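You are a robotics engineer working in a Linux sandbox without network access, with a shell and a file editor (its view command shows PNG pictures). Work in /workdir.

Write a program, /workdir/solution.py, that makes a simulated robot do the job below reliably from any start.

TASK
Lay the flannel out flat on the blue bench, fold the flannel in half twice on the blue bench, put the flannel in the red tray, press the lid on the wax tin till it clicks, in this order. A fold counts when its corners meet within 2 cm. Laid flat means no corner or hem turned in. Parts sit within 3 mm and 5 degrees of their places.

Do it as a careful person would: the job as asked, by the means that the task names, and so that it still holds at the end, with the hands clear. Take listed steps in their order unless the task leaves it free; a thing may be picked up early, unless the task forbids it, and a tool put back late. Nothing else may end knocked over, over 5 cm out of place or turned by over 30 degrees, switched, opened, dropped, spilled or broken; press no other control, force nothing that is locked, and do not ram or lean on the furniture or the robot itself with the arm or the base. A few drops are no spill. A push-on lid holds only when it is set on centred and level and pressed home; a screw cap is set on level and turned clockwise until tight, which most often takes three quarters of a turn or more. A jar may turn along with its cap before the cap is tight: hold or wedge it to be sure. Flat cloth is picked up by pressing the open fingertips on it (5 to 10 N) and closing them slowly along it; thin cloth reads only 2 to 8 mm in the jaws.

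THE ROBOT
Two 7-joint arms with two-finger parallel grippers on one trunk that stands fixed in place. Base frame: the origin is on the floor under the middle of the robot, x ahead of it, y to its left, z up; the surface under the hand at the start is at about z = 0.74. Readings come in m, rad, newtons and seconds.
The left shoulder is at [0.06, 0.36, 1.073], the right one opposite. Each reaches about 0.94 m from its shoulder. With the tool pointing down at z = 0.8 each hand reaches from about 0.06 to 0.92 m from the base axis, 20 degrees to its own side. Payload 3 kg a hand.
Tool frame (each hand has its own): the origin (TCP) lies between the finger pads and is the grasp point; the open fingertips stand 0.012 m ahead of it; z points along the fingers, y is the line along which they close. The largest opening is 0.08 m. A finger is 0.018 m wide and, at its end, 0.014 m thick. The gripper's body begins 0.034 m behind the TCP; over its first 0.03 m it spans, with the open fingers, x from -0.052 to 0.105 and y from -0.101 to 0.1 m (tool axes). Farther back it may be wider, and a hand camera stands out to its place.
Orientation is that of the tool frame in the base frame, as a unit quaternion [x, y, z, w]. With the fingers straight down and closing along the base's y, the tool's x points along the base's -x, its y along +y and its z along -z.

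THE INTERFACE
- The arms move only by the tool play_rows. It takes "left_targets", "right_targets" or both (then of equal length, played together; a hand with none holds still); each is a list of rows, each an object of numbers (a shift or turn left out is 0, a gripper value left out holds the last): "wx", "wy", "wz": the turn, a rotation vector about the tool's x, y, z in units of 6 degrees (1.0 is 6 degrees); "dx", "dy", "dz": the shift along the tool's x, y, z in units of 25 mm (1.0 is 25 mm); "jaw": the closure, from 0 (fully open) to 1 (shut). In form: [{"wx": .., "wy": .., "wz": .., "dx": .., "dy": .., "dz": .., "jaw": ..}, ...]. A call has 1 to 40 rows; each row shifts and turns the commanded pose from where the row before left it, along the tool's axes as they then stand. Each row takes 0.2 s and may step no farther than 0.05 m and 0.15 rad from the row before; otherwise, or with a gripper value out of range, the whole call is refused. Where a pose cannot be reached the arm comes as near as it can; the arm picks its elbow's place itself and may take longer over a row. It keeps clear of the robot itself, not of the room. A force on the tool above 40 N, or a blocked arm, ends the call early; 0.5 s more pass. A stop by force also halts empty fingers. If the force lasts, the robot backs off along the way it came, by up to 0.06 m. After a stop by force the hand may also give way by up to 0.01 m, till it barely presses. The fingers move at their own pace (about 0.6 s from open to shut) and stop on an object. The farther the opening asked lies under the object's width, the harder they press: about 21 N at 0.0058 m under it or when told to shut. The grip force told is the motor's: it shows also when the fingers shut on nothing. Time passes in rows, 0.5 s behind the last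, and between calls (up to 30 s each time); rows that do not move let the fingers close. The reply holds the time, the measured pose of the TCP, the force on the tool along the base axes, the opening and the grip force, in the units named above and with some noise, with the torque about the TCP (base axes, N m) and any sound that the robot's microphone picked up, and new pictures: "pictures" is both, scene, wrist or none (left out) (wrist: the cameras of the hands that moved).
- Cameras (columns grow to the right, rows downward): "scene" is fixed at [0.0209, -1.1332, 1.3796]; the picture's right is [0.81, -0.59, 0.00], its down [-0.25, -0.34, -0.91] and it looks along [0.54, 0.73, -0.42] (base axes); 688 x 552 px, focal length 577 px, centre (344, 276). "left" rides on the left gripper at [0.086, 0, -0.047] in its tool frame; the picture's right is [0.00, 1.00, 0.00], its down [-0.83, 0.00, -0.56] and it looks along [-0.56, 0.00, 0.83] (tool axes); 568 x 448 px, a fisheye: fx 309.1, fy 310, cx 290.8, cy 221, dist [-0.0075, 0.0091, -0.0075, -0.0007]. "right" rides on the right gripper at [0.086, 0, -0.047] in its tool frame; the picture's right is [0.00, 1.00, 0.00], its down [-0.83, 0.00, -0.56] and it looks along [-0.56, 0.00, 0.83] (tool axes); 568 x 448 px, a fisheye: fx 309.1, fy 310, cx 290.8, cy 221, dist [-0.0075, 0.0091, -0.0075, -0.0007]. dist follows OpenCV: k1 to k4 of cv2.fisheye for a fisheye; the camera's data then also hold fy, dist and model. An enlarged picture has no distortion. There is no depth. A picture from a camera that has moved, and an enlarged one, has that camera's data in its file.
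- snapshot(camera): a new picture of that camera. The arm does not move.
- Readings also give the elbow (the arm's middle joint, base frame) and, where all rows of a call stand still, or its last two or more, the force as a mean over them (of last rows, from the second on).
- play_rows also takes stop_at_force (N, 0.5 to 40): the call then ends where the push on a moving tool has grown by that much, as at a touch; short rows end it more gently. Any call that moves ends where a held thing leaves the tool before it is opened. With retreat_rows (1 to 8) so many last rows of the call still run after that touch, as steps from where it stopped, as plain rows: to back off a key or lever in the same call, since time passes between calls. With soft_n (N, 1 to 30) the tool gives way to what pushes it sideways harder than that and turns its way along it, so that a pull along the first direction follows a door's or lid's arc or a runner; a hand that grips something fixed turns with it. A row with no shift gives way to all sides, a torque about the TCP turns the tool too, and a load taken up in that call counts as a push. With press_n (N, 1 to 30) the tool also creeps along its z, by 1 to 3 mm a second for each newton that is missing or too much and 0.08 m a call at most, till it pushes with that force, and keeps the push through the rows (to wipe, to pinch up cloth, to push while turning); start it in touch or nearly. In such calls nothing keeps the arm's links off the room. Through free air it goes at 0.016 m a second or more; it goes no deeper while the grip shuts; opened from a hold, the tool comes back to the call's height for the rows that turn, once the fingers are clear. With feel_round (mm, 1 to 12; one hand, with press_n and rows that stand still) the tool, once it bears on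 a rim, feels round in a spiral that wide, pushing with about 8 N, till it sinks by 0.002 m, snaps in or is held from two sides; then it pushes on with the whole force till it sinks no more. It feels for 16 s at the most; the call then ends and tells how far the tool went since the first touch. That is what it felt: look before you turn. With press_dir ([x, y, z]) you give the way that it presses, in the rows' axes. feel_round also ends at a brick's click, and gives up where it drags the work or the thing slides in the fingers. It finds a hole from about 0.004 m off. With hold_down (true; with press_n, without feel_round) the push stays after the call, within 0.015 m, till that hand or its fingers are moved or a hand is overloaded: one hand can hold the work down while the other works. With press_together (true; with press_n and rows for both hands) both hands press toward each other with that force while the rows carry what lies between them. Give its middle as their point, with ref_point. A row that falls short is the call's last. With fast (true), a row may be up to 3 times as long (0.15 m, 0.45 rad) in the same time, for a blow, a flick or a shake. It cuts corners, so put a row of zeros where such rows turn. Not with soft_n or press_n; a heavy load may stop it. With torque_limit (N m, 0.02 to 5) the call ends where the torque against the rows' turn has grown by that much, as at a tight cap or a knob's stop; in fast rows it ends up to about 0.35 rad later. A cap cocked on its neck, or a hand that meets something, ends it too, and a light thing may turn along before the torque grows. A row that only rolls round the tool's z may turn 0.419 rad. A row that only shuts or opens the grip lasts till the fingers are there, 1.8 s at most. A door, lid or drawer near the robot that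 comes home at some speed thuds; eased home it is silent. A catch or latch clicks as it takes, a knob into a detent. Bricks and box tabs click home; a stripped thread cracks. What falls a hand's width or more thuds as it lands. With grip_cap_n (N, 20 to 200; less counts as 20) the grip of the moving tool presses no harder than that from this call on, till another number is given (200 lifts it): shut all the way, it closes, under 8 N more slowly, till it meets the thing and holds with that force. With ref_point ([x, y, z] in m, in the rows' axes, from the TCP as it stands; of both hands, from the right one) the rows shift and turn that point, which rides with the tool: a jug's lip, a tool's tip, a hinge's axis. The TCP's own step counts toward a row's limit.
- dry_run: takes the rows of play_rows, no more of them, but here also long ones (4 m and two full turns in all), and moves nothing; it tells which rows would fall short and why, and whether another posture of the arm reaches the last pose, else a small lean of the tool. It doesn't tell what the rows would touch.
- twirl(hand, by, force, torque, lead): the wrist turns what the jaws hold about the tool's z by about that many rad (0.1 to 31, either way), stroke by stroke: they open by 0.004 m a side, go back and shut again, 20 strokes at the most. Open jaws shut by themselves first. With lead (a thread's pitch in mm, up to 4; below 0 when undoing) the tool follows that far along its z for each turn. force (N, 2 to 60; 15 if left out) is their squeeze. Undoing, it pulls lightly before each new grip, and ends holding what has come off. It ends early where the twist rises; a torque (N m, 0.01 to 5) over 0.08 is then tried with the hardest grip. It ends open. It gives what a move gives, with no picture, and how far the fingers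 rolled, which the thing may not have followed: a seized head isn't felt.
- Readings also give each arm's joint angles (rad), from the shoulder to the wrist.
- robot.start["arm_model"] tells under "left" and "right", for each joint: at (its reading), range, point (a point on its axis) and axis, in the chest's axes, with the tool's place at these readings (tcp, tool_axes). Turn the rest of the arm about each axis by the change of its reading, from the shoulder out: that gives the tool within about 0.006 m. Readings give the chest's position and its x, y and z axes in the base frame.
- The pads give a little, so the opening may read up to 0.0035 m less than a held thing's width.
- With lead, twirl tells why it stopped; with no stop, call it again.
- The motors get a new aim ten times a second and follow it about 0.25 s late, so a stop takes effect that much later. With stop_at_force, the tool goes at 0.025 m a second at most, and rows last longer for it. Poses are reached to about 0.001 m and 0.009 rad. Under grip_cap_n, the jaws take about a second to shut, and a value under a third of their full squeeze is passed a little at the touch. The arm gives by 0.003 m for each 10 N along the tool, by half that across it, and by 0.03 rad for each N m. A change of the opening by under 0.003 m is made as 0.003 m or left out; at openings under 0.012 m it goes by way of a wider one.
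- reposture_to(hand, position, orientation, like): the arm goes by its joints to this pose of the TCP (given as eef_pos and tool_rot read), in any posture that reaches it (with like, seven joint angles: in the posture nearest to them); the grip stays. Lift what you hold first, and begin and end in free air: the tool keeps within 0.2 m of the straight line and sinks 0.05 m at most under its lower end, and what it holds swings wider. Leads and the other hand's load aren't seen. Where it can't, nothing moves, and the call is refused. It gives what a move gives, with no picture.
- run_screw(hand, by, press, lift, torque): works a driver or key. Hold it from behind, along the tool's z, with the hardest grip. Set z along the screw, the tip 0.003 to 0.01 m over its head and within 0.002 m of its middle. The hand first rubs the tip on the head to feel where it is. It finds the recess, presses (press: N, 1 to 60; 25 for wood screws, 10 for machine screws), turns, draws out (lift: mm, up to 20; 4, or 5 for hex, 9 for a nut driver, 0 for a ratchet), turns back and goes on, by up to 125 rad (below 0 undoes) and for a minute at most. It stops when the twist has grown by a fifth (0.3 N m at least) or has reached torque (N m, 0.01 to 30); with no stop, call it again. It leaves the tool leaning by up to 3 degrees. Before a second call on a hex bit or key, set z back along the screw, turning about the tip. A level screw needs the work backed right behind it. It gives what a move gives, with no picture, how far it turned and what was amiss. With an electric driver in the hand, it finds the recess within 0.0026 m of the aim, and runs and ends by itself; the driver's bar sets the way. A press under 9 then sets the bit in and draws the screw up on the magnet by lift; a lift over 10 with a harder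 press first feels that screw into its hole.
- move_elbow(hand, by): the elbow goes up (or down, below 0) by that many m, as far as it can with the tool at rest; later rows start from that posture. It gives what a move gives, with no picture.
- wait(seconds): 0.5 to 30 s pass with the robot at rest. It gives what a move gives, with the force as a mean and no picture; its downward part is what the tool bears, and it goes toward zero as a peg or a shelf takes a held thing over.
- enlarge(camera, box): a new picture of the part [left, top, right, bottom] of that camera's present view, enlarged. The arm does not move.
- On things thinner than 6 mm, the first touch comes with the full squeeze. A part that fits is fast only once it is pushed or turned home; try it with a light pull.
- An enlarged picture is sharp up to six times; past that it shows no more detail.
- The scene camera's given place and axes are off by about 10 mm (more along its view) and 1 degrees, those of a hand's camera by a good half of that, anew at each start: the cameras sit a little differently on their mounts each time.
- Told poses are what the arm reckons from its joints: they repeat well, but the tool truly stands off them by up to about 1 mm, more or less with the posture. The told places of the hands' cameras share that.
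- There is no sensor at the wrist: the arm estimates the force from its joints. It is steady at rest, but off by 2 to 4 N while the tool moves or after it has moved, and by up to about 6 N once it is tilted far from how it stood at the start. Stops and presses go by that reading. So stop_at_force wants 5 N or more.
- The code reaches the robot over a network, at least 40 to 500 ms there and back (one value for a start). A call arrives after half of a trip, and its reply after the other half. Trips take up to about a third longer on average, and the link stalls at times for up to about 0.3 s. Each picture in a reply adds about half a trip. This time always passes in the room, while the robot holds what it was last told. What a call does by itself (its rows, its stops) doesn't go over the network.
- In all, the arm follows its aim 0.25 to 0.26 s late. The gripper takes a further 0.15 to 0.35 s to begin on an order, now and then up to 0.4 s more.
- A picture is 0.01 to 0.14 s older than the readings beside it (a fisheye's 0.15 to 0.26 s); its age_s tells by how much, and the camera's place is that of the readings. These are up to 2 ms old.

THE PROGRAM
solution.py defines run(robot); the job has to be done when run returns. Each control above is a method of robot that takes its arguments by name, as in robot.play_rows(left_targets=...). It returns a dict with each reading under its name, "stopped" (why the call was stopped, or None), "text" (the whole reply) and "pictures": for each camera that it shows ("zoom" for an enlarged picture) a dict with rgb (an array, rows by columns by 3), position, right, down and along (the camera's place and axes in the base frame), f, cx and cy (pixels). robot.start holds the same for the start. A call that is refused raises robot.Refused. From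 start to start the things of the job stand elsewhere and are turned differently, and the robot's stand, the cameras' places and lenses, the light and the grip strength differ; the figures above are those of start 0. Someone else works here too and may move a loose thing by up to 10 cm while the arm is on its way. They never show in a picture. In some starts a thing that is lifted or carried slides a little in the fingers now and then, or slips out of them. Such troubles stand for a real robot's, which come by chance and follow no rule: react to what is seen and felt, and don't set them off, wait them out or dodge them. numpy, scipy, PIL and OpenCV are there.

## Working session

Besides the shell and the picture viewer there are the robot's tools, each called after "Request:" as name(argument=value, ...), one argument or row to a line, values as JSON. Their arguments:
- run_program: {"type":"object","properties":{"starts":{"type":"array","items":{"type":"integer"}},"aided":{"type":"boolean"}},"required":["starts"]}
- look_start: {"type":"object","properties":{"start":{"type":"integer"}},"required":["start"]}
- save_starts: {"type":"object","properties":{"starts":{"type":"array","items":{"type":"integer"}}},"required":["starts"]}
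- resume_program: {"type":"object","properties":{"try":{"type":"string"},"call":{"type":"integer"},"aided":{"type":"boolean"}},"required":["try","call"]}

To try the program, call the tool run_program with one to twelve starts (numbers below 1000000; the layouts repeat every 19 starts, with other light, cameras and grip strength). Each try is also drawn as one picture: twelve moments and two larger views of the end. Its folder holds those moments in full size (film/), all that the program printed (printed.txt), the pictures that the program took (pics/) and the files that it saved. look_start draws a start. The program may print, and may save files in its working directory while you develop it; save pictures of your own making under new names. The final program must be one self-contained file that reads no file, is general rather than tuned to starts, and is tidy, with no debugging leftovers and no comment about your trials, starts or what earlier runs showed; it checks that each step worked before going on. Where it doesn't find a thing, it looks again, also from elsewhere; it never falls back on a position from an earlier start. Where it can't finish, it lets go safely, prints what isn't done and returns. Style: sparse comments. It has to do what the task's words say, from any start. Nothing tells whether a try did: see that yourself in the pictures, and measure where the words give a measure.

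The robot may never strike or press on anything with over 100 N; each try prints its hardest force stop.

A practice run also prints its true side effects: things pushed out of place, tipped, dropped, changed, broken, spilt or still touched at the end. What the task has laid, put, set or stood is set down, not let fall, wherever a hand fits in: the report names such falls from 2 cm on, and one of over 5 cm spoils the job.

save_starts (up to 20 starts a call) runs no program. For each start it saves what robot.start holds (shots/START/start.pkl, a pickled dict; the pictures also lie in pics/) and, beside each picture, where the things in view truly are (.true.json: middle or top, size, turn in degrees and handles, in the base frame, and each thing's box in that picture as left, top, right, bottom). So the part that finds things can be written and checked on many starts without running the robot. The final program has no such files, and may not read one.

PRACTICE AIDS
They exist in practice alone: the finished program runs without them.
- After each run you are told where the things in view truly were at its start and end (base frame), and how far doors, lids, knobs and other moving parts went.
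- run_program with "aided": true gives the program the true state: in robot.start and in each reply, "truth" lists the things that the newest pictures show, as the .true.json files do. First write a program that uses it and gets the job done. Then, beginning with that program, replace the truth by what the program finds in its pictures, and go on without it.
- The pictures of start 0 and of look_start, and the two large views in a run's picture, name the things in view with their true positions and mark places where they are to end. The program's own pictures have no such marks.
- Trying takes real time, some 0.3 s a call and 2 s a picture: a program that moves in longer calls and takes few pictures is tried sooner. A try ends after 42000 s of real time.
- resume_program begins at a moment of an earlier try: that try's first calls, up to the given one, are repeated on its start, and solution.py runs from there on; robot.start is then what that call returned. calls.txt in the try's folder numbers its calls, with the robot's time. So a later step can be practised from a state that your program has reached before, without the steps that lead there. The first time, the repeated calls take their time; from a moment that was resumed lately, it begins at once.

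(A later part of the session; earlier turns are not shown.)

```bash
cd /workdir; cat src/d_plan.py
```

```text
# ---------------------------------------------------------------- planning

# A grasp is a spot and the direction along which the fingers close. It lies this far from an edge
# that runs beside the fingers, and this far from one that the outer finger stands on.
BESIDE, BEYOND = 0.012, PINCH / 2 + 0.0105
# A corner that is pinched may stay turned in, so the fingers keep this much farther off.
SPARED = 0.03
# A corner that falls this far short of its place is turned in.
BLUNT = 0.0135


class Bench:
    """What is known of the bench: its near edge and where the tray, the tin and the lid stand."""

    grid = Grid([0.2, -0.78], [1.02, 0.52], 0.002)

    def __init__(self, edge):
        # The hands keep this side of far, for the wall behind the bench.
        self.edge, self.far = edge, edge + BENCH_DEPTH - 0.13
        self.tray = self.tin = self.lid = None

    def update(self, views):
        """Takes in new views; forgets the tray's place where they speak against it."""
        right_side = Grid([self.edge, -0.75], [0.92, 0.15], 0.002)
        for name, spot, height, least in (('lid', spot_lid, LID_HEIGHT, 0.06), ('tin', spot_tin, TIN_HEIGHT, 0.2)):
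            place, score = max((spot(v, right_side, BENCH + height) for v in views), key=lambda found: found[1])
            if score > least:
                setattr(self, name, place)
        self.update_tray(views)
        if self.tray:
            self.map_room()

    def update_tray(self, views):
        grid = Grid([self.edge, -0.3], [1.0, 0.6], 0.002)
        evidence = tray_evidence(views, grid)
        middle, turn, share = find_tray(evidence, grid)
        self.tray and log('TRAYFIT %.3f' % (share - evidence[self.to_tray(grid.xy) < 0].mean()))  # DBG
        if share > 0.85:
            self.tray = middle, turn
        elif self.tray and share > evidence[self.to_tray(grid.xy) < 0].mean() + 0.07:
            self.tray = None

    def map_room(self):
        """Maps the room for cloth on the bench, and for fingers, which also fit into the tray."""
        to_tray = self.to_tray(self.grid.xy)
        small = [norm(self.grid.xy - p) - LID_RADIUS for p in (self.tin, self.lid) if p is not None]
        self.room = np.minimum.reduce([to_tray] + small)
        self.finger_room = np.minimum.reduce([np.abs(to_tray + 0.007) - 0.007, self.grid.xy[..., 0] - self.edge + 0.005] + small)

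    def to_tray(self, xy):
        middle, turn = self.tray
        d = np.abs((xy - middle) @ heading(np.array([turn, turn + 90])).T) - TRAY_SIZE / 2
        return norm(np.maximum(d, 0)) + np.minimum(d.max(-1), 0)

    def fingers_fit(self, p):
        tips = p[:2] + np.outer(np.linspace(-1, 1, 5), (PINCH / 2 + 0.008) * heading(p[3] + 90))
        return self.grid.read(self.finger_room, tips).min() > 0.014

    def in_reach(self, poses):
        return all(p[0] < self.far and spare_reach(h, p[:2], p[2], leaning(h, p)[4]) > 0 for h, p in poses.items())

    def free_line(self, hand):
        """The start and the end of a long free strip for one hand to draw the flannel along and two to take it up from."""
        middles = Grid([self.edge + 0.08, -0.3], [self.edge + 0.36, 0.1], 0.02).xy.reshape(-1, 1, 1, 1, 2)
        along = np.outer([0.26, 0.32, 0.38, 0.44], np.linspace(-0.5, 0.5, 9))[..., None]
        spots = (middles + along * heading(np.arange(0, 360, 10))[:, None, None]).reshape(-1, 9, 2)
        start, end = spots[:, 0], spots[:, -1]
        near, far = (end + back * unit(start - end) for back in (0.03, 0.21))
        room = np.minimum(self.grid.read(self.room, spots), spots[..., 0] - self.edge).min(1)
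        later = np.max([np.min([spare_reach('left', a, TOUCH), spare_reach('right', b, TOUCH), arm_gap(a, b) - 0.13], 0)
                        for a, b in ((near, far), (far, near))], 0)
        above = np.max([spare_reach(hand, start, HANG, lean) for lean in (-30, 0, 30)], 0)
        spare = np.min([spare_reach(hand, end, TOUCH), above, later, self.far - spots[..., 0].max(1)], 0)
        astray = norm((near + far) / 2 - [self.edge + 0.2, -0.08])
        best = np.argmax(5 * norm(end - start) + ease(room - 0.04, 0.025) + ease(spare, 0.02) - 5 * astray)
        return start[best], end[best]

    def sites(self, pair, size, turns, way, then, lead, run_up, low):
        """Where to let go of a piece that is dragged along way * heading(turn), as pairs, the best first.

        size is the piece's length and width, lead how far it reaches ahead of the hands; then are
        the spots (behind the hands, to their left) that the left and the right hand are likely to
        pinch next, and low is the stretch about the end of their way along which the fingers are low.
        """
        length, width = size
        middles = Grid([self.edge, -0.45], [min(0.84, self.far - 0.01), 0.12], 0.006).xy.reshape(-1, 2)
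        across = np.linspace(-width / 2, width / 2, 10)
        piece = np.array([(u, v) for u in np.linspace(lead - length, lead, 10) for v in across])
        trail = np.array([(lead - length - u, v) for u in np.arange(0.025, run_up + 0.01, 0.025) for v in across])
        fingers = []
        for hand, yaw in zip(HANDS, pair.yaws):
            outward = SIDE[hand] * (pair.span + pair.slack() * np.array([0, 1])) / 2
            fingers += [(u, v) + t * heading(yaw + 90) for u in np.linspace(*low, 6) for v in outward for t in (-0.031, 0, 0.031)]
        found = []
        for turn in turns:
            axes = np.array([way * heading(turn), heading(turn + 90)])
            last = np.outer([1, -1], (pair.span + pair.slack()) / 2 * axes[1])
            spare, later = (np.min([spare_reach(h, middles + p, TOUCH) for h, p in zip(HANDS, spots)], 0)
                            for spots in (last, np.array(then) * [-1, 1] @ axes))
            for hand in HANDS:
                start = middles - (length + 0.05) * axes[0] + SIDE[hand] * pair.span / 2 * axes[1]
                above = np.max([spare_reach(hand, start, TOUCH + length, lean) for lean in (-30, 0, 30)], 0)
                later = np.min([later, above, self.far - start[:, 0]], 0)
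            ok = np.flatnonzero(spare > 0.002)
            spots = middles[ok, None] + np.array(fingers) @ axes
            ok = ok[np.minimum(self.grid.read(self.room, spots), spots[..., 0] - self.edge + 0.02).min(1) > 0.013]
            if not len(ok):
                continue
            spots = middles[ok, None] + piece @ axes
            room = np.minimum(self.grid.read(self.room, spots), spots[..., 0] - self.edge - 0.008)
            swept = self.grid.read(self.room, middles[ok, None] + trail @ axes).min(1)
            score = (ease(room.min(1), 0.012) + np.minimum(room, 0).sum(1) / 0.05 + 0.5 * ease(swept, 0.012) + np.minimum(swept, 0) / 0.003
                     + 0.3 * ease(spare[ok], 0.015) + 0.3 * ease(later[ok], 0.015)
                     - 0.004 * abs(turn) - 1.5 * spots[..., 0].min(1) - 0.8 * np.abs(middles[ok, 1]))
            k = np.argmax(score)
            found.append((score[k], pair.but(middle=middles[ok[k]], turn=turn)))
            found[-1][1].__class__.told = {**getattr(Pair, 'told', {}), turn: (score[k], middles[ok[k]], turn, way, pair.span, 'room', room[k].min(), swept[k], 'spare', spare[ok[k]], later[ok[k]])}  # DBG
        [log('SITE', *[a if isinstance(a, str) else np.round(a, 3) for a in Pair.told[p.turn]]) for _, p in sorted(found, key=lambda site: -site[0])[:1]]  # DBG
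        return [site for _, site in sorted(found, key=lambda site: -site[0])]

    def fitting(self, cloth, *grasps):
        """The pair that takes two grasps, if the arms can."""
        poses = sorted((pose(spot, TOUCH, bearing(closing) - 90) for spot, closing in grasps), key=lambda p: -p[1])
        if not all(cloth.under(p) > 0.004 and self.fingers_fit(p) for p in poses):
            return None
        for order in (poses, poses[::-1]):
            pair = Pair.of(*order)
            # Each camera points away from the other hand, or at the robot.
            pair.yaws = wrap(pair.yaws + [70, -70], 180) - [70, -70]
            if (all(spare_reach(h, p[:2], TOUCH) > 0.001 for h, p in zip(HANDS, order))
                    and pair.clear() and pair.but(span=pair.span - 0.8 * pair.slack()).clear()):
                return pair
        return None


def ease(margin, scale):
    """Rises with a margin and levels off at 0 once there is plenty of it."""
    x = margin / scale
    return np.where(x > 0, -np.exp(-np.abs(x)), x - 1)


def corner_grasps(tip, way):
    """The grasps at a corner that close along and across the hem that runs the given way."""
    hem, side = tip.arms[way], tip.arms[-way]
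    start = tip.point + hem * SPARED
    return (start + hem * BEYOND + side * BESIDE, hem), (start + hem * BESIDE + side * BEYOND, side)


def edge_grasps(cloth, index):
    """The grasps at a point of the outline that close along and across it."""
    point, along = (a[index % len(a)] for a in (cloth.line, cloth.along))
    inward = heading(bearing(along) + 90)
    return (point + inward * BESIDE, along), (point + inward * BEYOND, inward)


def whole_hem_holds(cloth):
    """Holds at two clean corners with a hem between them, as (merit, grasp, other grasp)."""
    corners = [tip for tip in cloth.tips if tip.square]
    for tip, end, way in product(corners, corners, (-1, 1)):
        run, length = cloth.hem(tip, way), (end.index - tip.index) * way % len(cloth.line)
        if length < run + 15 and abs(length / 1000 - CLOTH) < 0.03:
            merit = 1.0 - 200 * (tip.wavy + end.wavy) + min(run, 330) / 1000
            for (i, a), (j, b) in product(enumerate(corner_grasps(tip, way)), enumerate(corner_grasps(end, -way))):
                yield merit - (0.4 if i != j else 0.1 * (1 - i)), a, b


def hem_holds(cloth):
    """Holds on a straight stretch of the outline that runs from a tip; a clean corner is best."""
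    for tip, way in product(cloth.tips, (-1, 1)):
        for length in range(min(cloth.hem(tip, way), 330) - 45, 170, -10):
            stretch = cloth.line[(tip.index + way * np.arange(20, length + 20)) % len(cloth.line)]
            if tip.square:
                first, merit = corner_grasps(tip, way), min(cloth.hem(tip, -way), 100) / 2000
            elif to_segment(stretch, stretch[0], stretch[-1]).max() < 0.008:
                first, merit = (edge_grasps(cloth, tip.index + way * 55)[0], edge_grasps(cloth, tip.index + way * 40)[1]), -0.08
            else:
                continue
            for a, b, bonus in zip(first, edge_grasps(cloth, tip.index + way * length), (0, 0.03)):
                yield merit + bonus + length / 1000, a, b


def rim_grasps(cloth):
    """Grasps just inside the outline, as (merit, grasp); best where it lies low, as a single layer does, and at corners."""
    ends = [(t.index, 0.05 if t.square else 0.02) for t in cloth.tips] + [(k, 0) for k in range(0, len(cloth.line), 40)]
    inside = cloth.grid.xy[::2, ::2][cloth.depth[::2, ::2] > 0.009]
    corners = np.array([t.point for t in cloth.tips if t.square]).reshape(-1, 2)
    for k, bonus in ends:
        near = inside[norm(inside - cloth.line[k]) < 0.075]
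        for closing in heading(np.arange(0, 180, 30)):
            tips = near[:, None] + np.outer([-1, 1], (PINCH / 2 + 0.003) * closing)
            spared = (norm(tips[:, :, None] - corners) > SPARED + 0.008).all((1, 2))
            fit = near[spared & (cloth.grid.read(cloth.depth, tips).min(1) > 0.009)]
            if len(fit):
                away = norm(fit - cloth.line[k])
                spot = fit[away.argmin()]
                yield bonus - away.min() - 4 * cloth.height_near(spot), (spot, closing)


def rim_holds(cloth):
    """Holds well apart on the rim; on a wide footprint, both on one side of it."""
    grasps = list(rim_grasps(cloth))
    for i, (merit, a) in enumerate(grasps):
        for other, b in grasps[:i]:
            apart = norm(a[0] - b[0])
            if 0.13 < apart < 0.36:
                athwart = max(cloth.grid.read(cloth.depth, (a[0] + b[0]) / 2) - 0.04, 0) * (cloth.area > 0.49 * CLOTH ** 2)
                yield 0.6 * min(apart, 0.28) + merit + other - 4 * athwart, a, b


def folded(cloth, folds):
    """The footprint's corners, a long side first, if it is that of the flannel laid flat and folded so many times."""
    corners, stray = cloth.quad()
    sides = norm(np.roll(corners, -1, 0) - corners)
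    first = int(sides[1::2].sum() > sides[::2].sum())
    corners, sides = np.roll(corners, -first, 0), np.roll(sides, -first)
    blunt = max(norm(cloth.line - c).min() for c in corners)
    off = sides - CLOTH * np.tile([(1, 1), (1, 0.5), (0.5, 0.5)][folds], 2)
    skew = abs(norm(corners[0] - corners[2]) - norm(corners[1] - corners[3]))
    log('SHAPE', folds, 'off', off, 'stray %.4f blunt %.4f skew %.4f area %.3f' % (stray, blunt, skew, cloth.area / CLOTH ** 2), corners.round(3).tolist())  # DBG
    # The last fold has the least to spare.
    short, ragged, round_off = (0.016, 0.0115, BLUNT) if folds < 2 else (0.009, 0.0072, 0.0095)
    fine = -short < off.min() and off.max() < 0.012 and stray < ragged and skew < 0.025 and blunt < round_off
    return corners if fine else None


def corner_fault(cloth, corners):
    """How far the worst corner is turned in, going by its own hems and by the whole outline."""
    faults = [(cloth.curl(c)[0] + norm(cloth.line - c).min()) / 2 for c in corners]
    log('CORNERS', np.array(faults), np.array([cloth.curl(c)[1] for c in corners]))  # DBG
    return max(faults)


def turned_corner(cloth):
    """Where a corner belongs that is turned in a little, on a flannel that else lies flat."""
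    corners, stray = cloth.quad()
    blunt = np.array([norm(cloth.line - c).min() for c in corners])
    square = np.abs(norm(np.roll(corners, -1, 0) - corners) - CLOTH).max() < 0.025
    if square and stray < 0.025 and BLUNT < blunt.max() < 0.03:
        return corners[blunt.argmax()]
```

```bash
cd /workdir; sed -n 1,330p src/e_job.py
```

```text
# ---------------------------------------------------------------- looking round

class Cell:
    """The robot at its bench: moves the empty hands about and keeps track of what stands where."""

    def __init__(self, robot):
        self.arms = Arms(robot)
        self.mounts = dict.fromkeys(HANDS)
        self.bench = None
        self.spot = np.array([0.55, -0.11])

    def views(self, reply):
        return [View(reply['pictures'][h], h, self.mounts[h]) for h in HANDS if h in reply['pictures']]

    def route(self, pair, z):
        """The empty hands' way to a pair, by way of a wider span where they would meet."""
        now, height = self.arms.pair(), self.arms.height()
        path, safe = [], max(height, HOVER)
        if min(self.arms.place(h)[2] for h in HANDS) < HOVER - 0.01:
            path.append(now.at(safe))
        direct = now.sweep(pair, safe, z)
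        if min(body_gap(*poses.values()) for poses in direct) > min(0.02, pair.gap() - 0.001):
            return path + direct
        first, second = (p.but(span=max(p.span, 0.27)) for p in (now, pair))
        return path + now.sweep(first, safe, safe) + first.sweep(second, safe, z) + second.sweep(pair, z, z)

    def look(self, pair, z=LOOK, opening=PINCH):
        for tries_left in (2, 1, 0):
            reply = self.arms.move(*self.route(pair, z), rest=1, opening=opening, pictures='wrist')
            if not (reply['stopped'] and tries_left):
                break
            self.arms.part()
        return self.views(reply if reply['pictures'] else self.arms.stay(HANDS, 1, pictures='wrist'))

    def begin(self):
        views = self.views(self.arms.state)
        views += self.look(Pair([0.40, -0.1], 0, 0.56, [0, 0]), 1.12)
        views += self.look(Pair(self.spot, 0, 0.3, [-90, 90]))
        self.mounts = calibrate(views)
        self.bench = Bench(near_edge(views[2:4], views[4:]))
        self.bench.update(views[2:])
        self.find_things()
        log('BENCH', self.bench.edge, self.bench.tray, self.bench.tin, self.bench.lid)  # DBG
        pickle.dump((self.mounts, BENCH, self.bench.edge, self.bench.tray, self.bench.tin, self.bench.lid), open('cal.pkl', 'wb'))  # DBG

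    def find_things(self):
        bench = self.bench
        for x, y in ((0.40, -0.1), (0.55, -0.15), (0.45, 0.0), (0.5, -0.25)):
            if all(thing is not None for thing in (bench.tray, bench.tin, bench.lid)):
                return
            bench.update(self.look(Pair([x, y], 0, 0.6, [0, 0]), 1.14))
        if bench.tray is None:
            raise GiveUp('the tray is not to be seen')

    def survey(self, thickness=0.002):
        """The flannel as it lies, seen whole from above."""
        for shift in ((0, 0), (0, 0), (0, 0.15), (0, -0.3), (-0.12, 0.15), (0.2, 0)):
            self.spot = np.clip(self.spot + shift, [0.4, -0.3], [0.62, 0.25])
            views = self.look(Pair(self.spot, 0, 0.3, [-90, 90]))
            self.bench.update(views)
            if self.bench.tray is None:
                self.find_things()
            cloth = Cloth(views, BENCH + thickness, self.bench.tin)
            if cloth.area > 0.003:
                self.spot = cloth.middle
                if cloth.whole:
                    self.arms.elbows_out()
                    return cloth
        raise GiveUp('the flannel is not to be seen whole')


# ---------------------------------------------------------------- the flannel

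LOOSE, FLAT, HALF, QUARTER, STOWED = range(-1, 4)
RIM, HEM, WHOLE_HEM = range(3)
STEPS = ('laying the flannel flat', 'the first fold', 'the second fold', 'putting it in the tray', 'pressing the lid on')
ROUNDS = 60
# Where the hands pull the hanging flannel taut.
LEVEL, SPREAD_HEIGHT = dict(middle=[0.55, -0.1], turn=0), TOUCH + 0.37
# The jaws' openings for taking up a middle line and a crease.
FOLD_PINCH, SWEEP = 0.037, 0.046
# How far the fingers keep from a crease and from a stack of hems.
CREASE, STACK = 0.0055, 0.02


class Flannel:
    def __init__(self, cell):
        self.cell, self.arms, self.bench = cell, cell.arms, cell.bench
        self.stage = LOOSE
        self.last_hold = self.last_line = self.crease = self.hem_hand = None
        self.may_repeat = self.stuck = self.wiped = self.pinched = self.lifted = False
        self.doubled = self.crumpled = self.curled = 0
        self.missed = []
        self.one_layer = self.alarm = None

    # Handling

    def press(self, hands, force):
        """Presses the fingertips down till they sink no farther."""
        arms = self.arms
        for _ in range(6):
            before = {h: arms.place(h)[2] for h in hands}
            arms.stay(hands, 3, press_n=force)
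            if all(z - arms.place(h)[2] < 0.0006 and arms.force(h)[2] > 0.4 * force for h, z in before.items()):
                break

    def touch_down(self, poses, force):
        self.arms.move(poses, step=0.005, stop_at_force=9)
        self.press(poses, force)

    def reach_down(self, pair, hands, force):
        """From above a pair's place, sets the fingertips on the cloth."""
        reply = self.arms.move(*({h: pair.at(TOUCH + z)[h] for h in hands} for z in (0.04, 0.02, 0.012)))
        if not reply['stopped']:
            self.touch_down({h: pair.at(TOUCH)[h] for h in hands}, force)
        if reply['stopped'] or max(self.arms.place(h)[2] for h in hands) > TOUCH + 0.018:
            self.missed += [pair.at(0)[h][:2] for h in hands]
            raise Mishap('something is in the way of the fingers')

    def hover(self, pair, cloth, opening):
        views = self.cell.look(pair, HOVER, opening)
        # A tall heap can look moved from close by, so the same lie is not doubted twice.
        doubted = self.alarm is not None and norm(cloth.middle - self.alarm) < 0.003
        if not (doubted or cloth.still_there(views, 0.018 if self.stage == LOOSE else 0.007)):
            self.alarm = cloth.middle
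            raise Mishap('the flannel has moved')

    def narrowed(self, pair):
        """The pair drawn in by as much as its pinches will take up."""
        return pair.but(span=pair.span - min(pair.slack(), max(pair.gap() - 0.014, 0)))

    def approach(self, pair):
        return self.cell.route(pair, HOVER) + [pair.at(TOUCH), self.narrowed(pair).at(TOUCH)]

    def shut_along(self, hands, force):
        """Closes the pressed fingertips slowly along the cloth; returns the hands that stay empty."""
        arms = self.arms
        for _ in range(3):
            if min(arms.force(h)[2] for h in hands) < force / 2:
                self.press(hands, force)
            steps = int(max(map(arms.width, hands)) / 0.007)
            rows = {h: [dict(jaw=closure(o * (o > 0.016))) for o in np.linspace(arms.width(h), 0, steps + 2)[1:]] for h in hands}
            if not arms.play(rows, grip_cap_n=20)['stopped']:
                break
        return [h for h in hands if h not in self.holding()]

    def pinch(self, pair, cloth, hands=HANDS, force=7, opening=PINCH):
        """Presses the open fingertips on the cloth and takes it up; returns the pair at which they hold it."""
        arms, spots = self.arms, pair.at(0)
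        self.hover(pair, cloth, opening)
        self.reach_down(pair, hands, force)
        if len(hands) == 2:
            pair = self.narrowed(pair)
            arms.slide(pair.at(0), force)
        empty = self.shut_along(hands, force)
        # A miss may have shifted the cloth, so a middle line is not pinched again blindly.
        for _ in range(2):
            if empty and self.stage == LOOSE:
                log('AGAIN', empty)  # DBG
                arms.move({h: pair.at(TOUCH + 0.015)[h] for h in empty})
                arms.jaws(empty, opening)
                self.touch_down({h: pair.at(TOUCH)[h] for h in empty}, force + 2)
                empty = self.shut_along(empty, force + 2)
        self.pinched = len(empty) < len(hands)
        arms.move({h: pair.at(TOUCH + 0.025)[h] for h in hands})
        empty = [h for h in hands if h not in self.holding()]
        if empty:
            self.missed += [spots[h][:2] for h in empty]
            raise Mishap('a pinch has missed')
        return pair

    def grip_crease(self, hands):
        """Shuts the jaws; fails where a stiff bit of crease props them open, for then the inner layer would drop out."""
        self.arms.jaws(hands, 0, grip_cap_n=20)
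        if max(map(self.arms.width, hands)) > 0.009:
            raise Mishap('the crease is wedged in the jaws')

    def pinch_layers(self, pair, cloth):
        """One hand lifts the crease, which raises an arch in both open hems; the other takes that arch."""
        arms = self.arms
        first, second = sorted(HANDS, key=lambda h: -pair.at(0)[h][:2] @ self.crease)

        def heights(*z):
            return {h: pair.at(TOUCH + z)[h] for h, z in zip((first, second), z)}

        self.hem_hand = second
        self.pinch(pair, cloth, [first], 8)
        log('FIRST', arms.width(first), self.one_layer)  # DBG
        arms.move(heights(0.04, 0.015))
        arms.move(heights(0.055, 0.015), step=0.02)
        arms.stay([second], 1, pictures='wrist')  # DBG
        arms.play({second: [dict(jaw=closure(o)) for o in (0.038, 0.031, 0.024, 0.017, 0.0105, 0.0105, 0.0105)]}, grip_cap_n=200)
        # Pressing down with the jaws not quite shut seats the outer layer on the inner one.
        arms.move(heights(0.012, 0.01), step=0.02)
        arms.move(heights(0.003, 0.003), step=0.005, stop_at_force=9)
        self.press([second], 6)
        self.grip_crease([second])
        self.carry(heights(0.06, 0.06))
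        log('LAYERS', first, arms.width(first), arms.width(second), self.one_layer)  # DBG
        if arms.width(second) < 1.3 * self.one_layer:
            raise Mishap('the lower layer has stayed behind')

    def holding(self):
        return [h for h in HANDS if 0.0012 < self.arms.width(h) < 0.015]

    def carry(self, *path, **options):
        reply = self.arms.move(*path, **options)
        self.lifted |= max(p[2] for p in path[-1].values()) > TOUCH + 0.07
        if not set(path[0]) <= set(self.holding()):
            raise Mishap('a hand has lost the flannel')
        if reply['stopped'] and 'stop_at_force' not in options:
            raise Mishap(reply['stopped'])
        return reply

    def tighten(self, pair, z):
        """Widens the span till the cloth is taut; returns the pair at which it just is."""
        self.carry(pair.but(span=0.45).at(z), step=0.005, stop_at_force=6)
        left, right = (self.arms.force(h)[:2] @ heading(pair.turn + 90) for h in HANDS)
        pull = max(right - left, 0) / 2
        log('TAUT', self.arms.pair().span, pull, 'was', pair.span)  # DBG
        return pair.but(span=max(self.arms.pair().span - 0.003 - min(pull / 700, 0.02), pair.span - 0.004))

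    def track(self, end, way, profile):
        """(pair, z) on the way to a pair's place; the profile lists (distance to go, height)."""
        return [(end.but(middle=end.middle - way * heading(end.turn) * d), TOUCH + z) for d, z in profile]

    def to_edge(self, end):
        """How far back from a pair's place both hands are off the bench."""
        return (end.middle[0] - self.bench.edge + abs(heading(end.turn)[1]) * end.span / 2) / heading(end.turn)[0]

    def path(self, pair, z, track):
        return pair.sweep(track[0][0], z, track[0][1]) + [p.at(z) for p, z in track[1:]]

    def lay(self, track, step):
        """Drags the hanging cloth down along a track."""
        self.carry(*self.path(self.arms.pair(), self.arms.height(), track[:1]), rest=3)
        self.stage > LOOSE and self.arms.stay(HANDS, 1, pictures='wrist')  # DBG
        self.carry(*(p.at(z) for p, z in track[1:]), step=step)
        self.stage > LOOSE and self.arms.stay(HANDS, 1, pictures='wrist')  # DBG

    def leave_crease(self, ahead, tip_over):
        """Opens the leading fingers alone; tipping the crease over with the others evens the layers out."""
        arms = self.arms
        arms.jaws_beside(HANDS, 0.03, -ahead)
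        start = {h: arms.pose(h) for h in HANDS}
        if tip_over:
            arms.move(*({h: p + np.r_[d * ahead, z, 0, 0] for h, p in start.items()} for d, z in ((0.012, 0), (0.022, -0.008))),
                      step=0.006, stop_at_force=12)
        arms.move({h: arms.pose(h) + [0, 0, 0.06, 0, 0] for h in HANDS})

    def smooth_out(self, pair):
        """Lets go with the fingertips pressed down and slides them on, which draws the pinched ridges flat."""
        self.arms.jaws(HANDS, 0.013)
        self.touch_down(self.arms.pair().at(TOUCH), 7)
        self.arms.jaws(HANDS, PINCH + 0.01)
        self.arms.slide(pair.at(0), 7)

    def lay_aside(self):
        """Lets the flannel hang from one hand and draws it out to a strip on a free part of the bench."""
        arms = self.arms
        hand = max(self.holding(), key=lambda h: arms.place(h)[0])
        free = HANDS[hand == 'left']
        start, end = self.bench.free_line(hand)
        log('STRIP', hand, start, end)  # DBG
        self.cell.spot, self.last_hold, self.last_line = (start + end) / 2, None, None
        yaw, aside = easy_yaw(hand, self.cell.spot), np.array([0.36, 0.52 * SIDE[free]])
        arms.jaws([free], PINCH)
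        for _ in range(3):
            arms.move({free: arms.above(free, HOVER + 0.05)}, {free: pose(aside, LOOK, easy_yaw(free, aside))})
            arms.move({hand: arms.above(hand, HANG - 0.1)}, {hand: pose(start, HANG, yaw)}, rest=2)
            if norm(arms.place(hand)[:2] - start) < 0.06:
                arms.move({hand: pose(end + 0.02 * unit(start - end), TOUCH + 0.04, yaw)}, {hand: pose(end, TOUCH + 0.015, yaw)}, step=0.035)
            if not self.holding() or arms.place(hand)[2] < TOUCH + 0.045:
                return
            arms.part()
        if arms.place(hand)[0] < self.bench.edge + 0.08:
            raise GiveUp('the arms are blocked')

    def let_go(self):
        """Sets down what the hands still hold."""
        arms = self.arms
        if self.holding() and self.lifted:
            self.lay_aside()
        high = [h for h in self.holding() if arms.place(h)[2] > TOUCH + 0.02]
        if high:
            arms.move({h: np.r_[arms.place(h)[:2], TOUCH + 0.012, arms.pose(h)[3], 0] for h in high}, stop_at_force=12)
        if min(map(arms.width, HANDS)) < PINCH - 0.005:
            arms.jaws(HANDS, PINCH)

    # Spreading

    def fresh(self, spot):
        return all(norm(spot - miss) > 0.018 for miss in self.missed[-6:])

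    def holds(self, cloth):
        """Holds as (kind, whether it was held last, grasp, other grasp), the best first."""
        found = [(merit - 1, RIM, a, b) for merit, a, b in rim_holds(cloth)]
        if cloth.area > 0.25 * CLOTH ** 2:
            found += [(merit, HEM, a, b) for merit, a, b in hem_holds(cloth)]
            found += [(merit, WHOLE_HEM, a, b) for merit, a, b in whole_hem_holds(cloth)]
        ranked = []
        for merit, kind, a, b in found:
            # The edge that was held last may be a fold; hems run from the point that hung lowest.
            away = 0.2
            if self.last_line is not None:
                first, second = self.last_line
                away = max(abs(cross(grasp[0] - first, unit(second - first))) for grasp in (a, b))
            again = away < 0.06
            repeat = self.may_repeat and kind == WHOLE_HEM and cloth.area > 0.88 * CLOTH ** 2
            if self.fresh(a[0]) and self.fresh(b[0]) and (repeat or not again):
                # Close to a shoulder, the arm presses unsteadily.
                cramped = min(norm(grasp[0] - shoulder[:2]) for grasp in (a, b) for shoulder in SHOULDER.values()) < 0.38
                ranked.append((merit - 0.25 * again - 0.2 * cramped + 0.4 * away * (kind != WHOLE_HEM), kind, again, a, b))
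        return [hold[1:] for hold in sorted(ranked, key=lambda hold: -hold[0])]

    def lifting(self, pair):
        return [pair.at(TOUCH + 0.06), pair.at(TOUCH + 0.12)] + pair.sweep(pair.but(**LEVEL), TOUCH + 0.12, SPREAD_HEIGHT)

    def choose_hold(self, cloth):
        """The best pair to pinch with that the arms can take, its kind and whether it was held last."""
        tried = []
        for kind, again, a, b in self.holds(cloth):
            pair = self.bench.fitting(cloth, a, b)
            if pair is None or len(tried) > 12 or any(pair.like(other) for other in tried):
                continue
            if self.arms.can(*self.approach(pair), *self.lifting(self.narrowed(pair))):
                log('HOLD', ('rim', 'hem', 'whole')[kind], 'again' * bool(again), a, b, pair.turn, pair.span, pair.yaws, 'h %.0f/%.0f' % tuple(1e3 * cloth.height_near(g[0]) for g in (a, b)))  # DBG
                return pair, kind, again
```

```bash
cd /workdir; sed -n 330,604p src/e_job.py; cat src/f_lid.py src/g_run.py
```

```text
                return pair, kind, again
            tried.append(pair)
        return None, None, False

    def shake_out(self, cloth):
        """Lifts the flannel with one hand, so that it falls open, and lays it down anew."""
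        grasps = [grasp for _, grasp in sorted(rim_grasps(cloth), key=lambda found: -found[0]) if self.fresh(grasp[0])]
        for spot, closing in grasps:
            for hand in sorted(HANDS, key=lambda h: -spare_reach(h, spot, TOUCH)):
                yaws = [wrap(bearing(closing) - 90 + 70 * SIDE[h], 180) - 70 * SIDE[h] if h == hand else -90 * SIDE[h] for h in HANDS]
                pair = Pair(spot - [0, SIDE[hand] * 0.14], 0, 0.28, yaws)
                if spare_reach(hand, spot, TOUCH) > 0 and self.bench.fingers_fit(pair.at(0)[hand]) and pair.clear():
                    self.draw(cloth, pair)  # DBG
                    log('HOLD shake', hand)  # DBG
                    self.pinch(pair, cloth, [hand])
                    self.stuck, self.lifted = False, True
                    return self.let_go()
        raise GiveUp('the flannel is out of reach')

    def wipe(self, cloth, corner):
        """Holds the flannel down with one hand and wipes a corner outward with the other, if the arms can."""
        arms, out = self.arms, unit(corner - cloth.middle)
        wiper, holder = HANDS if out[1] > 0 else HANDS[::-1]
        first, last = (Pair.of(*(pose(corner - out * (back if h == wiper else 0.26), 0, 0) for h in HANDS)).but(yaws=[-90, 90])
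                       for back in (0.07, -0.005))
        if not (self.bench.in_reach(last.at(TOUCH)) and self.bench.grid.read(self.bench.room, corner) > 0.025
                and arms.can(*self.cell.route(first, HOVER), first.at(TOUCH), last.at(TOUCH))):
            return False
        self.draw(cloth, first)  # DBG
        log('HOLD wipe', corner)  # DBG
        self.wiped = True
        self.hover(first, cloth, 0.0)
        self.reach_down(first, HANDS, 7)
        arms.stay([holder], 4, press_n=16, hold_down=True)
        arms.slide({wiper: last.at(0)[wiper]}, 7)
        arms.move({wiper: last.at(TOUCH + 0.03)[wiper]})
        return True

    def spreading_track(self, end, way, over_edge):
        """Draws the hanging cloth over the bench's edge, or else lets it touch down with the longest run-up."""
        across = abs(np.sin(np.radians(end.yaws))).min()
        last = 0.02 + (GATHER + 0.01) * across
        landing = [(last + 0.02 - 0.028 * across, 0.035), (last, 0.008)]
        to_edge = self.to_edge(end)
        if over_edge:
            gap = to_edge + 0.05
            return self.track(end, way, [(gap, 0.37), (gap, 0.25), (gap, 0.14), (gap - 0.05, 0.12), (gap - 0.15, 0.075)] + landing)
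        for run_up in np.arange(0.48 if way < 0 else min(0.44, to_edge + 0.01), 0.2, -0.01):
            track = self.track(end, way, [(run_up, 0.325), (0.3 * run_up + 0.7 * last, 0.125)] + landing)
            if self.bench.in_reach(track[0][0].at(track[0][1])):
                break
        return track

    def spread(self, cloth):
        """Lifts the flannel with both hands, pulls it taut and lays it out behind them."""
        pair, kind, again = (None, None, False) if self.stuck else self.choose_hold(cloth)
        if pair is None:
            return self.shake_out(cloth)
        self.draw(cloth, pair)  # DBG
        # A hem is laid down with the same face up, or it would be turned over.
        way = 1 if kind == RIM else -int(np.sign((cloth.middle - pair.middle) @ heading(pair.turn)))
        over_edge = way > 0 and (kind != RIM or cloth.area > 0.62 * CLOTH ** 2)
        pair = self.pinch(pair, cloth)
        self.carry(*self.lifting(pair))
        level = self.tighten(pair.but(**LEVEL), SPREAD_HEIGHT)
        lead = BESIDE + GATHER * abs(np.sin(np.radians(pair.yaws))).min()
        trailing = [(CLOTH - lead - BESIDE, s * 0.13) for s in (1, -1)]
        for end in (site for span in np.arange(level.span, 0.12, -0.04) for site in self.bench.sites(
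                level.but(span=span), (CLOTH, CLOTH), [0, 4, -4, 8, -8, 13, -13, 19, -19], way, trailing, lead, 0.15, (-0.05, 0))):
            track = self.spreading_track(end, way, over_edge)
            if self.arms.can(*self.path(level, SPREAD_HEIGHT, track)):
                break
        else:
            raise Mishap('no room to spread the flannel')
        log('LAY way', way, 'edge' * bool(over_edge), end.middle, end.turn, 'from', track[0][0].middle)  # DBG
        self.lay(track, 0.03)
        if kind == RIM:
            self.arms.jaws(HANDS, PINCH)
        else:
            self.smooth_out(end.but(span=end.span + end.slack() + 0.006))
        self.cell.spot = end.middle - way * heading(end.turn) * 0.15
        self.last_hold, self.last_line = kind, [self.arms.place(h)[:2] for h in HANDS]
        self.may_repeat = kind == WHOLE_HEM and not again
        self.missed, self.wiped = [], False

    # Folding

    def folding_track(self, end):
        """Drawn over the bench's edge, the layers stay taut and their corners come on last."""
        edge = self.to_edge(end)
        return self.track(end, 1, [(edge + 0.04, 0.2), (edge + 0.04, 0.125), (edge + 0.035, 0.06), (edge, 0.04),
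                                   (edge - 0.05, 0.022), (edge - 0.1, 0.013), (0, 0.013)])

    def middle_holds(self, cloth, corners):
        """Pairs on a middle line of the piece, the best first."""
        middles = (corners + np.roll(corners, -1, 0)) / 2
        found = []
        for k in range(4) if self.stage == FLAT else (0, 2):
            ends = middles[k], middles[k - 2]
            inward = unit(ends[1] - ends[0])
            inside = [CREASE if self.stage == HALF and way @ self.crease < 0 else BESIDE for way in (inward, -inward)]
            pair = Pair.of(pose(ends[0] + inside[0] * inward, 0, 0), pose(ends[1] - inside[1] * inward, 0, 0)).but(yaws=[-90, 90])
            if abs(pair.turn) < 105 and self.bench.in_reach(pair.at(TOUCH)) and all(map(self.bench.fingers_fit, pair.at(0).values())):
                # This corner will lie on top in the end, where nothing keeps a curl down.
                top = corners[norm(corners - ends[0] + CLOTH / 2 * heading(pair.turn)).argmin()]
                curl = sum(cloth.curl(top)) if self.stage == FLAT else 0
                found.append((max(curl, 0.008) + 3e-5 * abs(pair.turn + 10), pair))
        return [pair for _, pair in sorted(found, key=lambda hold: hold[0])]

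    def plan_fold(self, cloth, corners):
        """The pair that takes the piece's middle line and the track along which it is laid down."""
        half = CLOTH / 2
        for pair in self.middle_holds(cloth, corners):
            if self.stage == FLAT:
                width, splays, then = CLOTH, (0,), [(0, 0), (half - 2 * BESIDE, 0)]
            else:
                width, splays, then = half, (9, 12), [(0, s * pair.span / 2) for s in (1, -1)]
            sites = self.bench.sites(pair, (half, width), [0, 4, -4], 1, then, 0.02, 0.4, (-0.15, 0.03))
            for self.arms.splay, end in product(splays, sites):
                track = self.folding_track(end)
                if self.arms.can(*self.approach(pair), pair.at(TOUCH + 0.2), *self.path(pair, TOUCH + 0.2, track)):
                    return pair, track
        self.arms.splay = 0
        return None, None

    def fold(self, cloth, corners):
        """Lifts the piece by its middle line, so that both halves hang together, and lays it down."""
        pair, track = self.plan_fold(cloth, corners)
        if pair is None:
            self.stage = LOOSE
            return self.spread(cloth)
        self.draw(cloth, pair)  # DBG
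        log('HOLD fold', self.stage, pair.middle, pair.turn, 'to', track[-1][0].middle, track[-1][0].turn)  # DBG
        if self.stage == FLAT:
            self.pinch(pair, cloth, HANDS, 8, FOLD_PINCH)
            self.one_layer = max(map(self.arms.width, HANDS))
        else:
            self.pinch_layers(pair, cloth)
        self.carry(pair.at(TOUCH + 0.2), step=0.035)
        self.lay(track, 0.02)
        end = track[-1][0]
        self.crease = heading(end.turn)
        self.leave_crease(self.crease, self.stage == FLAT)
        self.cell.spot = end.middle - self.crease * CLOTH / 4
        self.last_hold, self.last_line = None, [p[:2] for p in end.at(0).values()]

    # Stowing

    def tray_track(self, pair, shift):
        """Drawn over the tray's near rim, the layers stay taut; the fingers stop short of its far wall."""
        middle, turn = self.bench.tray
        end = pair.but(middle=middle + (0.168 - TRAY_SIZE / 2) * heading(turn) + shift * heading(turn + 90), turn=turn)
        return self.track(end, 1, [(0.203, 0.19), (0.203, 0.15), (0.168, 0.14), (0.128, 0.105), (0.088, 0.06),
                                   (0.048, 0.04), (0.018, 0.022), (0, 0.017)])

    def plan_stow(self, corners):
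        """The pair at both ends of the last crease, and the shift along the tray's rim that the arms can follow."""
        sides = np.roll(corners, -1, 0) - corners
        k = np.argmax(heading(bearing(sides) - 90) @ self.crease)
        turn = wrap(bearing(sides[k]) - 90)
        middle = corners[k] + sides[k] / 2 - CREASE * heading(turn) - SIDE[self.hem_hand] * (STACK - 0.009) / 2 * unit(sides[k])
        pair = Pair(middle, turn, norm(sides[k]) - STACK - 0.009, [-90, 90])
        for shift, self.arms.splay in product((0, -0.014) if all(map(self.bench.fingers_fit, pair.at(0).values())) else (), (6, 9, 12, 15)):
            track = self.tray_track(pair, shift)
            if self.arms.can(*self.approach(pair), pair.at(TOUCH + 0.19), *self.path(pair, TOUCH + 0.19, track)):
                return pair, shift
        raise GiveUp('the tray is out of reach')

    def take_crease(self, pair, cloth):
        """One finger of each hand holds the packet down while the other sweeps its last crease up."""
        arms, back = self.arms, -heading(pair.turn)
        self.hover(pair, cloth, SWEEP)
        self.reach_down(pair, HANDS, 5)
        self.pinched = True
        arms.jaws_beside(HANDS, 0.018, back, 0.004)
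        arms.stay(HANDS, 1, pictures='wrist')  # DBG
        arms.move({h: arms.pose(h) + [0, 0, 0.008, 0, 0] for h in HANDS})
        arms.jaws(HANDS, 0.0105)
        self.grip_crease(HANDS)
        pair = pair.but(middle=arms.pair().middle)
        lift = [(0.003, 0.03), (0.03, 0.09), (0.08, 0.14), (0.1, 0.19)]
        self.carry(*(pair.but(middle=pair.middle + d * back).at(TOUCH + z) for d, z in lift), step=0.03)
        log('CREASE', arms.width('left'), arms.width('right'), self.one_layer)  # DBG

    def stow(self, cloth, corners):
        arms, bench = self.arms, self.bench
        bench.tray = None
        self.cell.find_things()
        pair, shift = self.plan_stow(corners)
        self.draw(cloth, pair)  # DBG
        log('HOLD stow', pair.middle, pair.turn, shift, arms.splay)  # DBG
        self.take_crease(pair, cloth)
        for _ in range(3):
            tray, track = bench.tray, self.tray_track(pair, shift)
            reply = self.carry(*self.path(arms.pair(), arms.height(), track[:1]), rest=3, pictures='wrist')
            bench.update_tray(self.cell.views(reply))
            if bench.tray is None or norm(bench.tray[0] - tray[0]) < 0.015:
                break
        if bench.tray is None:
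            raise Mishap('the tray has moved')
        self.carry(*(p.at(z) for p, z in track[1:]), step=0.02)
        arms.stay(HANDS, 1, pictures='wrist')  # DBG
        self.leave_crease(heading(tray[1]), True)
        self.cell.spot = tray[0]

    def assess(self, cloth):
        """How far the flannel has come, and its corners."""
        in_tray = self.bench.to_tray(cloth.line).max() < -0.003
        for stage in sorted({FLAT, max(self.stage, FLAT), self.stage + 1}, reverse=True):
            corners = folded(cloth, min(stage, QUARTER))
            if corners is None or in_tray != (stage == STOWED) or corners[:, 0].min() < self.bench.edge - 0.003:
                continue
            # A corner that stands up may keep its curl however often the flannel is laid anew.
            if stage == FLAT and corner_fault(cloth, corners) > 0.0078 + 0.0008 * self.curled:
                self.curled += 1
                break
            return stage, corners
        return LOOSE, None

    def step(self, cloth, corners):
        if self.stage == QUARTER:
            self.stow(cloth, corners)
        elif self.stage > LOOSE:
            self.fold(cloth, corners)
        else:
            corner = None if self.wiped else turned_corner(cloth)
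            if corner is None or not self.wipe(cloth, corner):
                self.spread(cloth)

    def take_stock(self, cloth):
        """Sets the stage, and notes when the layers cling together so that they have to be shaken apart."""
        self.stage, corners = self.assess(cloth)
        small = self.stage == LOOSE and cloth.area < 0.56 * CLOTH ** 2
        self.doubled = (self.doubled + (self.last_hold in (HEM, WHOLE_HEM))) * small
        self.crumpled = (self.crumpled + 1) * small
        if self.doubled > 2 or self.crumpled > 7:
            self.stuck, self.doubled, self.crumpled = True, 0, 0
        self.last_hold, self.pinched, self.lifted = None, False, False
        return corners

    def undone(self):
        return STEPS[self.stage + 1:]

    def do(self):
        for _ in range(ROUNDS):
            self.arms.splay = 0
            cloth = self.cell.survey(0.002 * max(1, self.stage + 2))
            corners = self.take_stock(cloth)
            log('STAGE', self.stage, 'call', self.arms.count, 'area %.2f' % (cloth.area / CLOTH ** 2))  # DBG
            if self.stage == STOWED:
                self.draw(cloth)  # DBG
                return
            try:
                self.step(cloth, corners)
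            except Mishap as mishap:
                log('MISHAP', mishap)  # DBG
                # The outline does not show whether the layers have shifted.
                if self.pinched:
                    self.stage = LOOSE
                self.let_go()
        cloth = self.cell.survey(); self.draw(cloth); folded(cloth, 0)  # DBG
        raise GiveUp('the flannel would not come right')

    def draw(self, cloth, pair=None):  # DBG
        self.drawn = getattr(self, 'drawn', 0) + 1  # DBG
        g = Grid([0.25, -0.48 + 0.17 * (self.stage == STOWED)], [0.9, 0.25 + 0.17 * (self.stage == STOWED)], 0.0013)  # DBG
        v = cloth.views[0]  # DBG
        im = g.warp(v, cloth.z, v.rgb)[0][..., ::-1].copy()  # DBG
        at = lambda p: tuple(int(round(a)) for a in g.cell(p))  # DBG
        [cv2.circle(im, at(p), 0, (0, 0, 0)) for p in cloth.line[::4]]  # DBG
        [cv2.putText(im, '%d' % t.angle, at(t.point), 0, 0.45, (0, 255, 0) if t.square else (255, 255, 255)) for t in cloth.tips]  # DBG
        [cv2.line(im, *map(at, fingertips(p)), (0, 0, 255) if h == 'right' else (255, 0, 0), 2) for h, p in (pair.at(0).items() if pair else [])]  # DBG
        [cv2.drawMarker(im, at(np.array(p)), (255, 0, 255), cv2.MARKER_CROSS, 7) for p in self.arms.truth.get('flannel', {}).get('own_corners', [])]  # DBG
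        cv2.imwrite('d%02d_%03d.png' % (self.drawn, self.arms.count), im)  # DBG
        log('STATE', self.drawn, 'call', self.arms.count, 'area %.2f' % (cloth.area / CLOTH ** 2), [(round(t.angle), round(t.blunt * 1e3, 1), round(t.wavy * 1e3, 2), t.square and (cloth.hem(t, -1), cloth.hem(t, 1))) for t in cloth.tips])  # DBG


# ---------------------------------------------------------------- the lid

class Lid:
    HAND = 'right'
    GRIP = BENCH + 0.0145
    CARRY = GRIP + TIN_HEIGHT + 0.018
    SEATED = GRIP + TIN_HEIGHT - 0.0075

    def __init__(self, cell):
        self.cell, self.arms, self.bench = cell, cell.arms, cell.bench
        self.yaw = 0.0

    def over(self, xy, z, **options):
        return self.arms.move({self.HAND: pose(xy, z, self.yaw)}, spare=0, **options)

    def view(self, xy, z):
        return self.cell.views(self.over(xy, z, rest=2, pictures='wrist'))[0]

    def height(self):
        return self.arms.place(self.HAND)[2]

    def holding(self):
        return abs(self.arms.width(self.HAND) - 2 * LID_RADIUS) < 0.005

    def park(self):
        self.arms.move(*self.cell.route(Pair([0.42, -0.05], 0, 0.7, [0, 0]), 1.0), opening=0.08)

    def locate(self, name, find, z):
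        """A thing's middle, from two opposite views, in which the camera's errors cancel."""
        near = getattr(self.bench, name)
        for _ in range(3 if near is not None else 0):
            easy, found = easy_yaw(self.HAND, near), []
            for self.yaw in sorted((easy - 90, easy + 90), key=lambda yaw: abs(yaw - self.yaw)):
                found.append(find(self.view(near, z + 0.09), near, z))
            seen = [circle[:2] for circle in found if circle is not None]
            if not seen:
                break
            before, near = near, np.mean(seen, 0)
            log('FOUND', name, seen, near, {k: o['centre'] for k, o in self.arms.truth.items() if 'wax' in k})  # DBG
            if len(seen) == 2 and norm(seen[0] - seen[1]) < 0.012 and norm(near - before) < 0.02:
                setattr(self.bench, name, near)
                return near
        setattr(self.bench, name, None)
        self.cell.find_things()
        self.park()
        raise Mishap(f'the {name} is not to be seen')

    def in_hand(self, view, expected=None):
        """The middle of the lid's ring in the tool's axes, or None; its size tells its height."""
        tcp, turn = self.arms.place(self.HAND), self.arms.rotation(self.HAND)
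        if expected is None:
            z = tcp[2] - self.GRIP + BENCH + LID_HEIGHT
            circle = find_lid(view, tcp[:2], z, 0.035)
        else:
            *rough, z = tcp + turn.apply(expected)
            circle = fit_lid(view, rough, z)
        if circle is not None and self.holding():
            return turn.inv().apply(view.place + ([*circle[:2], z] - view.place) * LID_RING / circle[2] - tcp)

    def pick_up(self, lid, tin):
        """Grips the lid; returns how it lies in the fingers."""
        easy = easy_yaw(self.HAND, (lid + tin) / 2)
        self.yaw = easy + wrap(bearing(lid - tin) - easy, 180)
        circle = find_lid(self.view(lid, BENCH + 0.07), lid, BENCH + LID_HEIGHT)
        if circle is None or norm(circle[:2] - lid) > 0.007:
            raise Mishap('the lid has moved')
        self.over(lid, self.GRIP + 0.018)
        if self.over(lid, self.GRIP, stop_at_force=9)['stopped']:
            raise Mishap('something is in the way of the fingers')
        self.arms.jaws([self.HAND], 0, grip_cap_n=35)
        ring = self.in_hand(self.view(lid, self.GRIP + 0.002))
        if ring is None or norm(ring[:2]) > 0.012:
            raise Mishap('the grip on the lid is off')
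        return ring

    def check_grip(self, view, ring):
        now = self.in_hand(view, ring)
        log('INHAND', ring, now)  # DBG
        if now is None or norm(now[:2] - ring[:2]) > 0.002 or abs(now[2] - ring[2]) > 0.003:
            raise Mishap('the lid has slipped')

    def set_on(self, lid, tin, ring):
        self.over(lid, self.CARRY)
        view = self.view(tin + 0.06 * heading(self.yaw), self.CARRY)
        self.check_grip(view, ring)
        circle = find_tin(view, tin, BENCH + TIN_HEIGHT)
        if circle is None or norm(circle[:2] - tin) > 0.008:
            raise Mishap('the tin has moved')
        self.check_grip(self.view(tin, self.CARRY - 0.008), ring)
        self.over(tin, self.SEATED, step=0.003, stop_at_force=6)
        self.arms.stay([self.HAND], 4, press_n=7)
        if self.holding() and self.height() > self.SEATED + 0.002:
            self.arms.stay([self.HAND], 6, press_n=8, feel_round=3)
        if not self.holding() or self.height() > self.SEATED + 0.002:
            raise Mishap('the lid does not go on')

    def press_home(self):
        """Presses till it clicks: first in the grip, then with the shut fingers on its middle."""
        arms, hands = self.arms, [self.HAND]
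        middle = arms.place(self.HAND)[:2]
        for force in (18, 30):
            if not arms.clicked:
                arms.stay(hands, 6, press_n=force)
        arms.jaws(hands, 0.075)
        self.over(middle, self.CARRY)
        if not arms.clicked:
            arms.jaws(hands, 0)
            self.over(middle, self.SEATED + 0.008, stop_at_force=9)
            arms.stay(hands, 8, press_n=30)
            if not arms.clicked:
                arms.play({self.HAND: [dict(dz=0.04)] * 8})
            self.over(middle, self.CARRY)
            arms.jaws(hands, 0.08)

    def let_go(self):
        """Puts the lid back where it lay, if it is still held."""
        if self.arms.width(self.HAND) < 0.07:
            if self.holding():
                self.over(self.arms.place(self.HAND), self.CARRY + 0.01 if self.height() > self.GRIP + 0.01 else self.height())
                self.over(self.bench.lid, self.height())
                self.over(self.bench.lid, self.GRIP, stop_at_force=6)
            self.arms.jaws([self.HAND], 0.08)
        self.over(self.arms.place(self.HAND), max(self.height(), HOVER))

    def undone(self):
        return STEPS[-1:]

    def do(self):
        self.park()
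        for _ in range(8):
            try:
                tin = self.locate('tin', find_tin, BENCH + TIN_HEIGHT)
                lid = self.locate('lid', find_lid, BENCH + LID_HEIGHT)
                ring = self.pick_up(lid, tin)
                self.arms.clicked = False
                self.set_on(lid, tin, ring)
                break
            except Mishap as mishap:
                log('MISHAP', mishap)  # DBG
                trouble = mishap
                self.let_go()
        else:
            raise GiveUp(trouble)
        self.press_home()
        top = BENCH + TIN_HEIGHT + 0.003
        if find_lid(self.view(tin, top + 0.09), tin, top) is None or not self.arms.clicked:
            raise GiveUp('the lid has not clicked home')
        log('LID DONE', {k: (o['centre'], o['tilt']) for k, o in self.arms.truth.items() if 'wax' in k})  # DBG
        self.park()


def run(robot):
    cell = Cell(robot)
    job = None
    try:
        cell.begin()
        for kind in (Flannel, Lid):
            job = kind(cell)
            job.do()
    except (GiveUp, Mishap) as trouble:
        print(f'Stopped: {trouble}. Not done: {", ".join(job.undone() if job else STEPS)}.')
        with suppress(GiveUp, Mishap):
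            if job:
                job.let_go()
            cell.arms.move(*cell.route(cell.arms.pair(), LOOK))
    else:
        print('The flannel lies folded in the tray and the lid has clicked home.')
```

```bash
cd /workdir; ls -d */ | tr '\n' ' '; echo; cat dev/hs.py | head -40; cat dev/sh.py; ls tries 2>/dev/null | tail -15
```

```text
__pycache__/ dev/ pics/ runs/ shots/ src/ start0/ tmp/ 
import sys,glob,re
for d in sorted(glob.glob(f'/workdir/runs/{sys.argv[1]}*')):
    out=[];w='';t=0
    for l in open(d+'/log.txt'):
        if l.startswith('#') and ' t=' in l:
            ws=re.findall(r' w(\S+) g(\S+)',l)
            if ws and max(float(a) for a,_ in ws)<0.02: w='/'.join('%.0f'%(float(a)*1e4) for a,_ in ws)
            m=re.search(r't=(\S+)',l); t=float(m.group(1))
        if l.startswith('STAGE'): p=l.split(); out.append(f"{'['+w+']' if w else ''} | {p[1] if p[1]!='-1' else ''}@{p[3]} a{p[5][-4:].lstrip('0')}"); w=''
        if l.startswith('HOLD'): out.append(' '.join(x for x in l.split()[1:3] if x[0].isalpha() or x in '01'))
        if l.startswith('TAUT'): out.append('T%.0f'%(float(l.split()[1])*100))
        if l.startswith('MISHAP'): out.append('!'+l[7:].strip()[-24:].replace(' ','_'))
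        if l.startswith('LID DONE'): out.append('LID')
    print(d.split('/')[-1][4:],'t=%.0f'%t,' '.join(out))
"""Short view of a log."""
import sys,re,glob
for d in sorted(glob.glob(f'/workdir/runs/{sys.argv[1]}*')):
    L=open(d+'/log.txt').read().splitlines()
    a,b=(int(x) for x in sys.argv[2:4]) if len(sys.argv)>3 else (0,1e9)
    n=0
    for l in L:
        m=re.match(r'#(\d+) (\S+) t=(\S+) real=(\S+) stop=(.*?) l:',l)
        if l.startswith('#'): n=int(l[1:].split()[0])
        if not a<=n<=b: continue
        if m:
            P=re.findall(r'([lr]):\[([^\]]*)\] F\[([^\]]*)\] w(\S+) g(\S+)',l)
            print('#%s t=%s'%(m[1],m[3]),*['%s %s Fz%s w%.1f g%.0f'%(h,' '.join('%.3f'%float(v) for v in p.split()[:3]),F.split(',')[2],float(w)*1e3,float(g)) for h,p,F,w,g in P],'' if m[5]=='None' else m[5][:95])
        elif not l.startswith(('TRAY','SITE')): print(l[:170])
```

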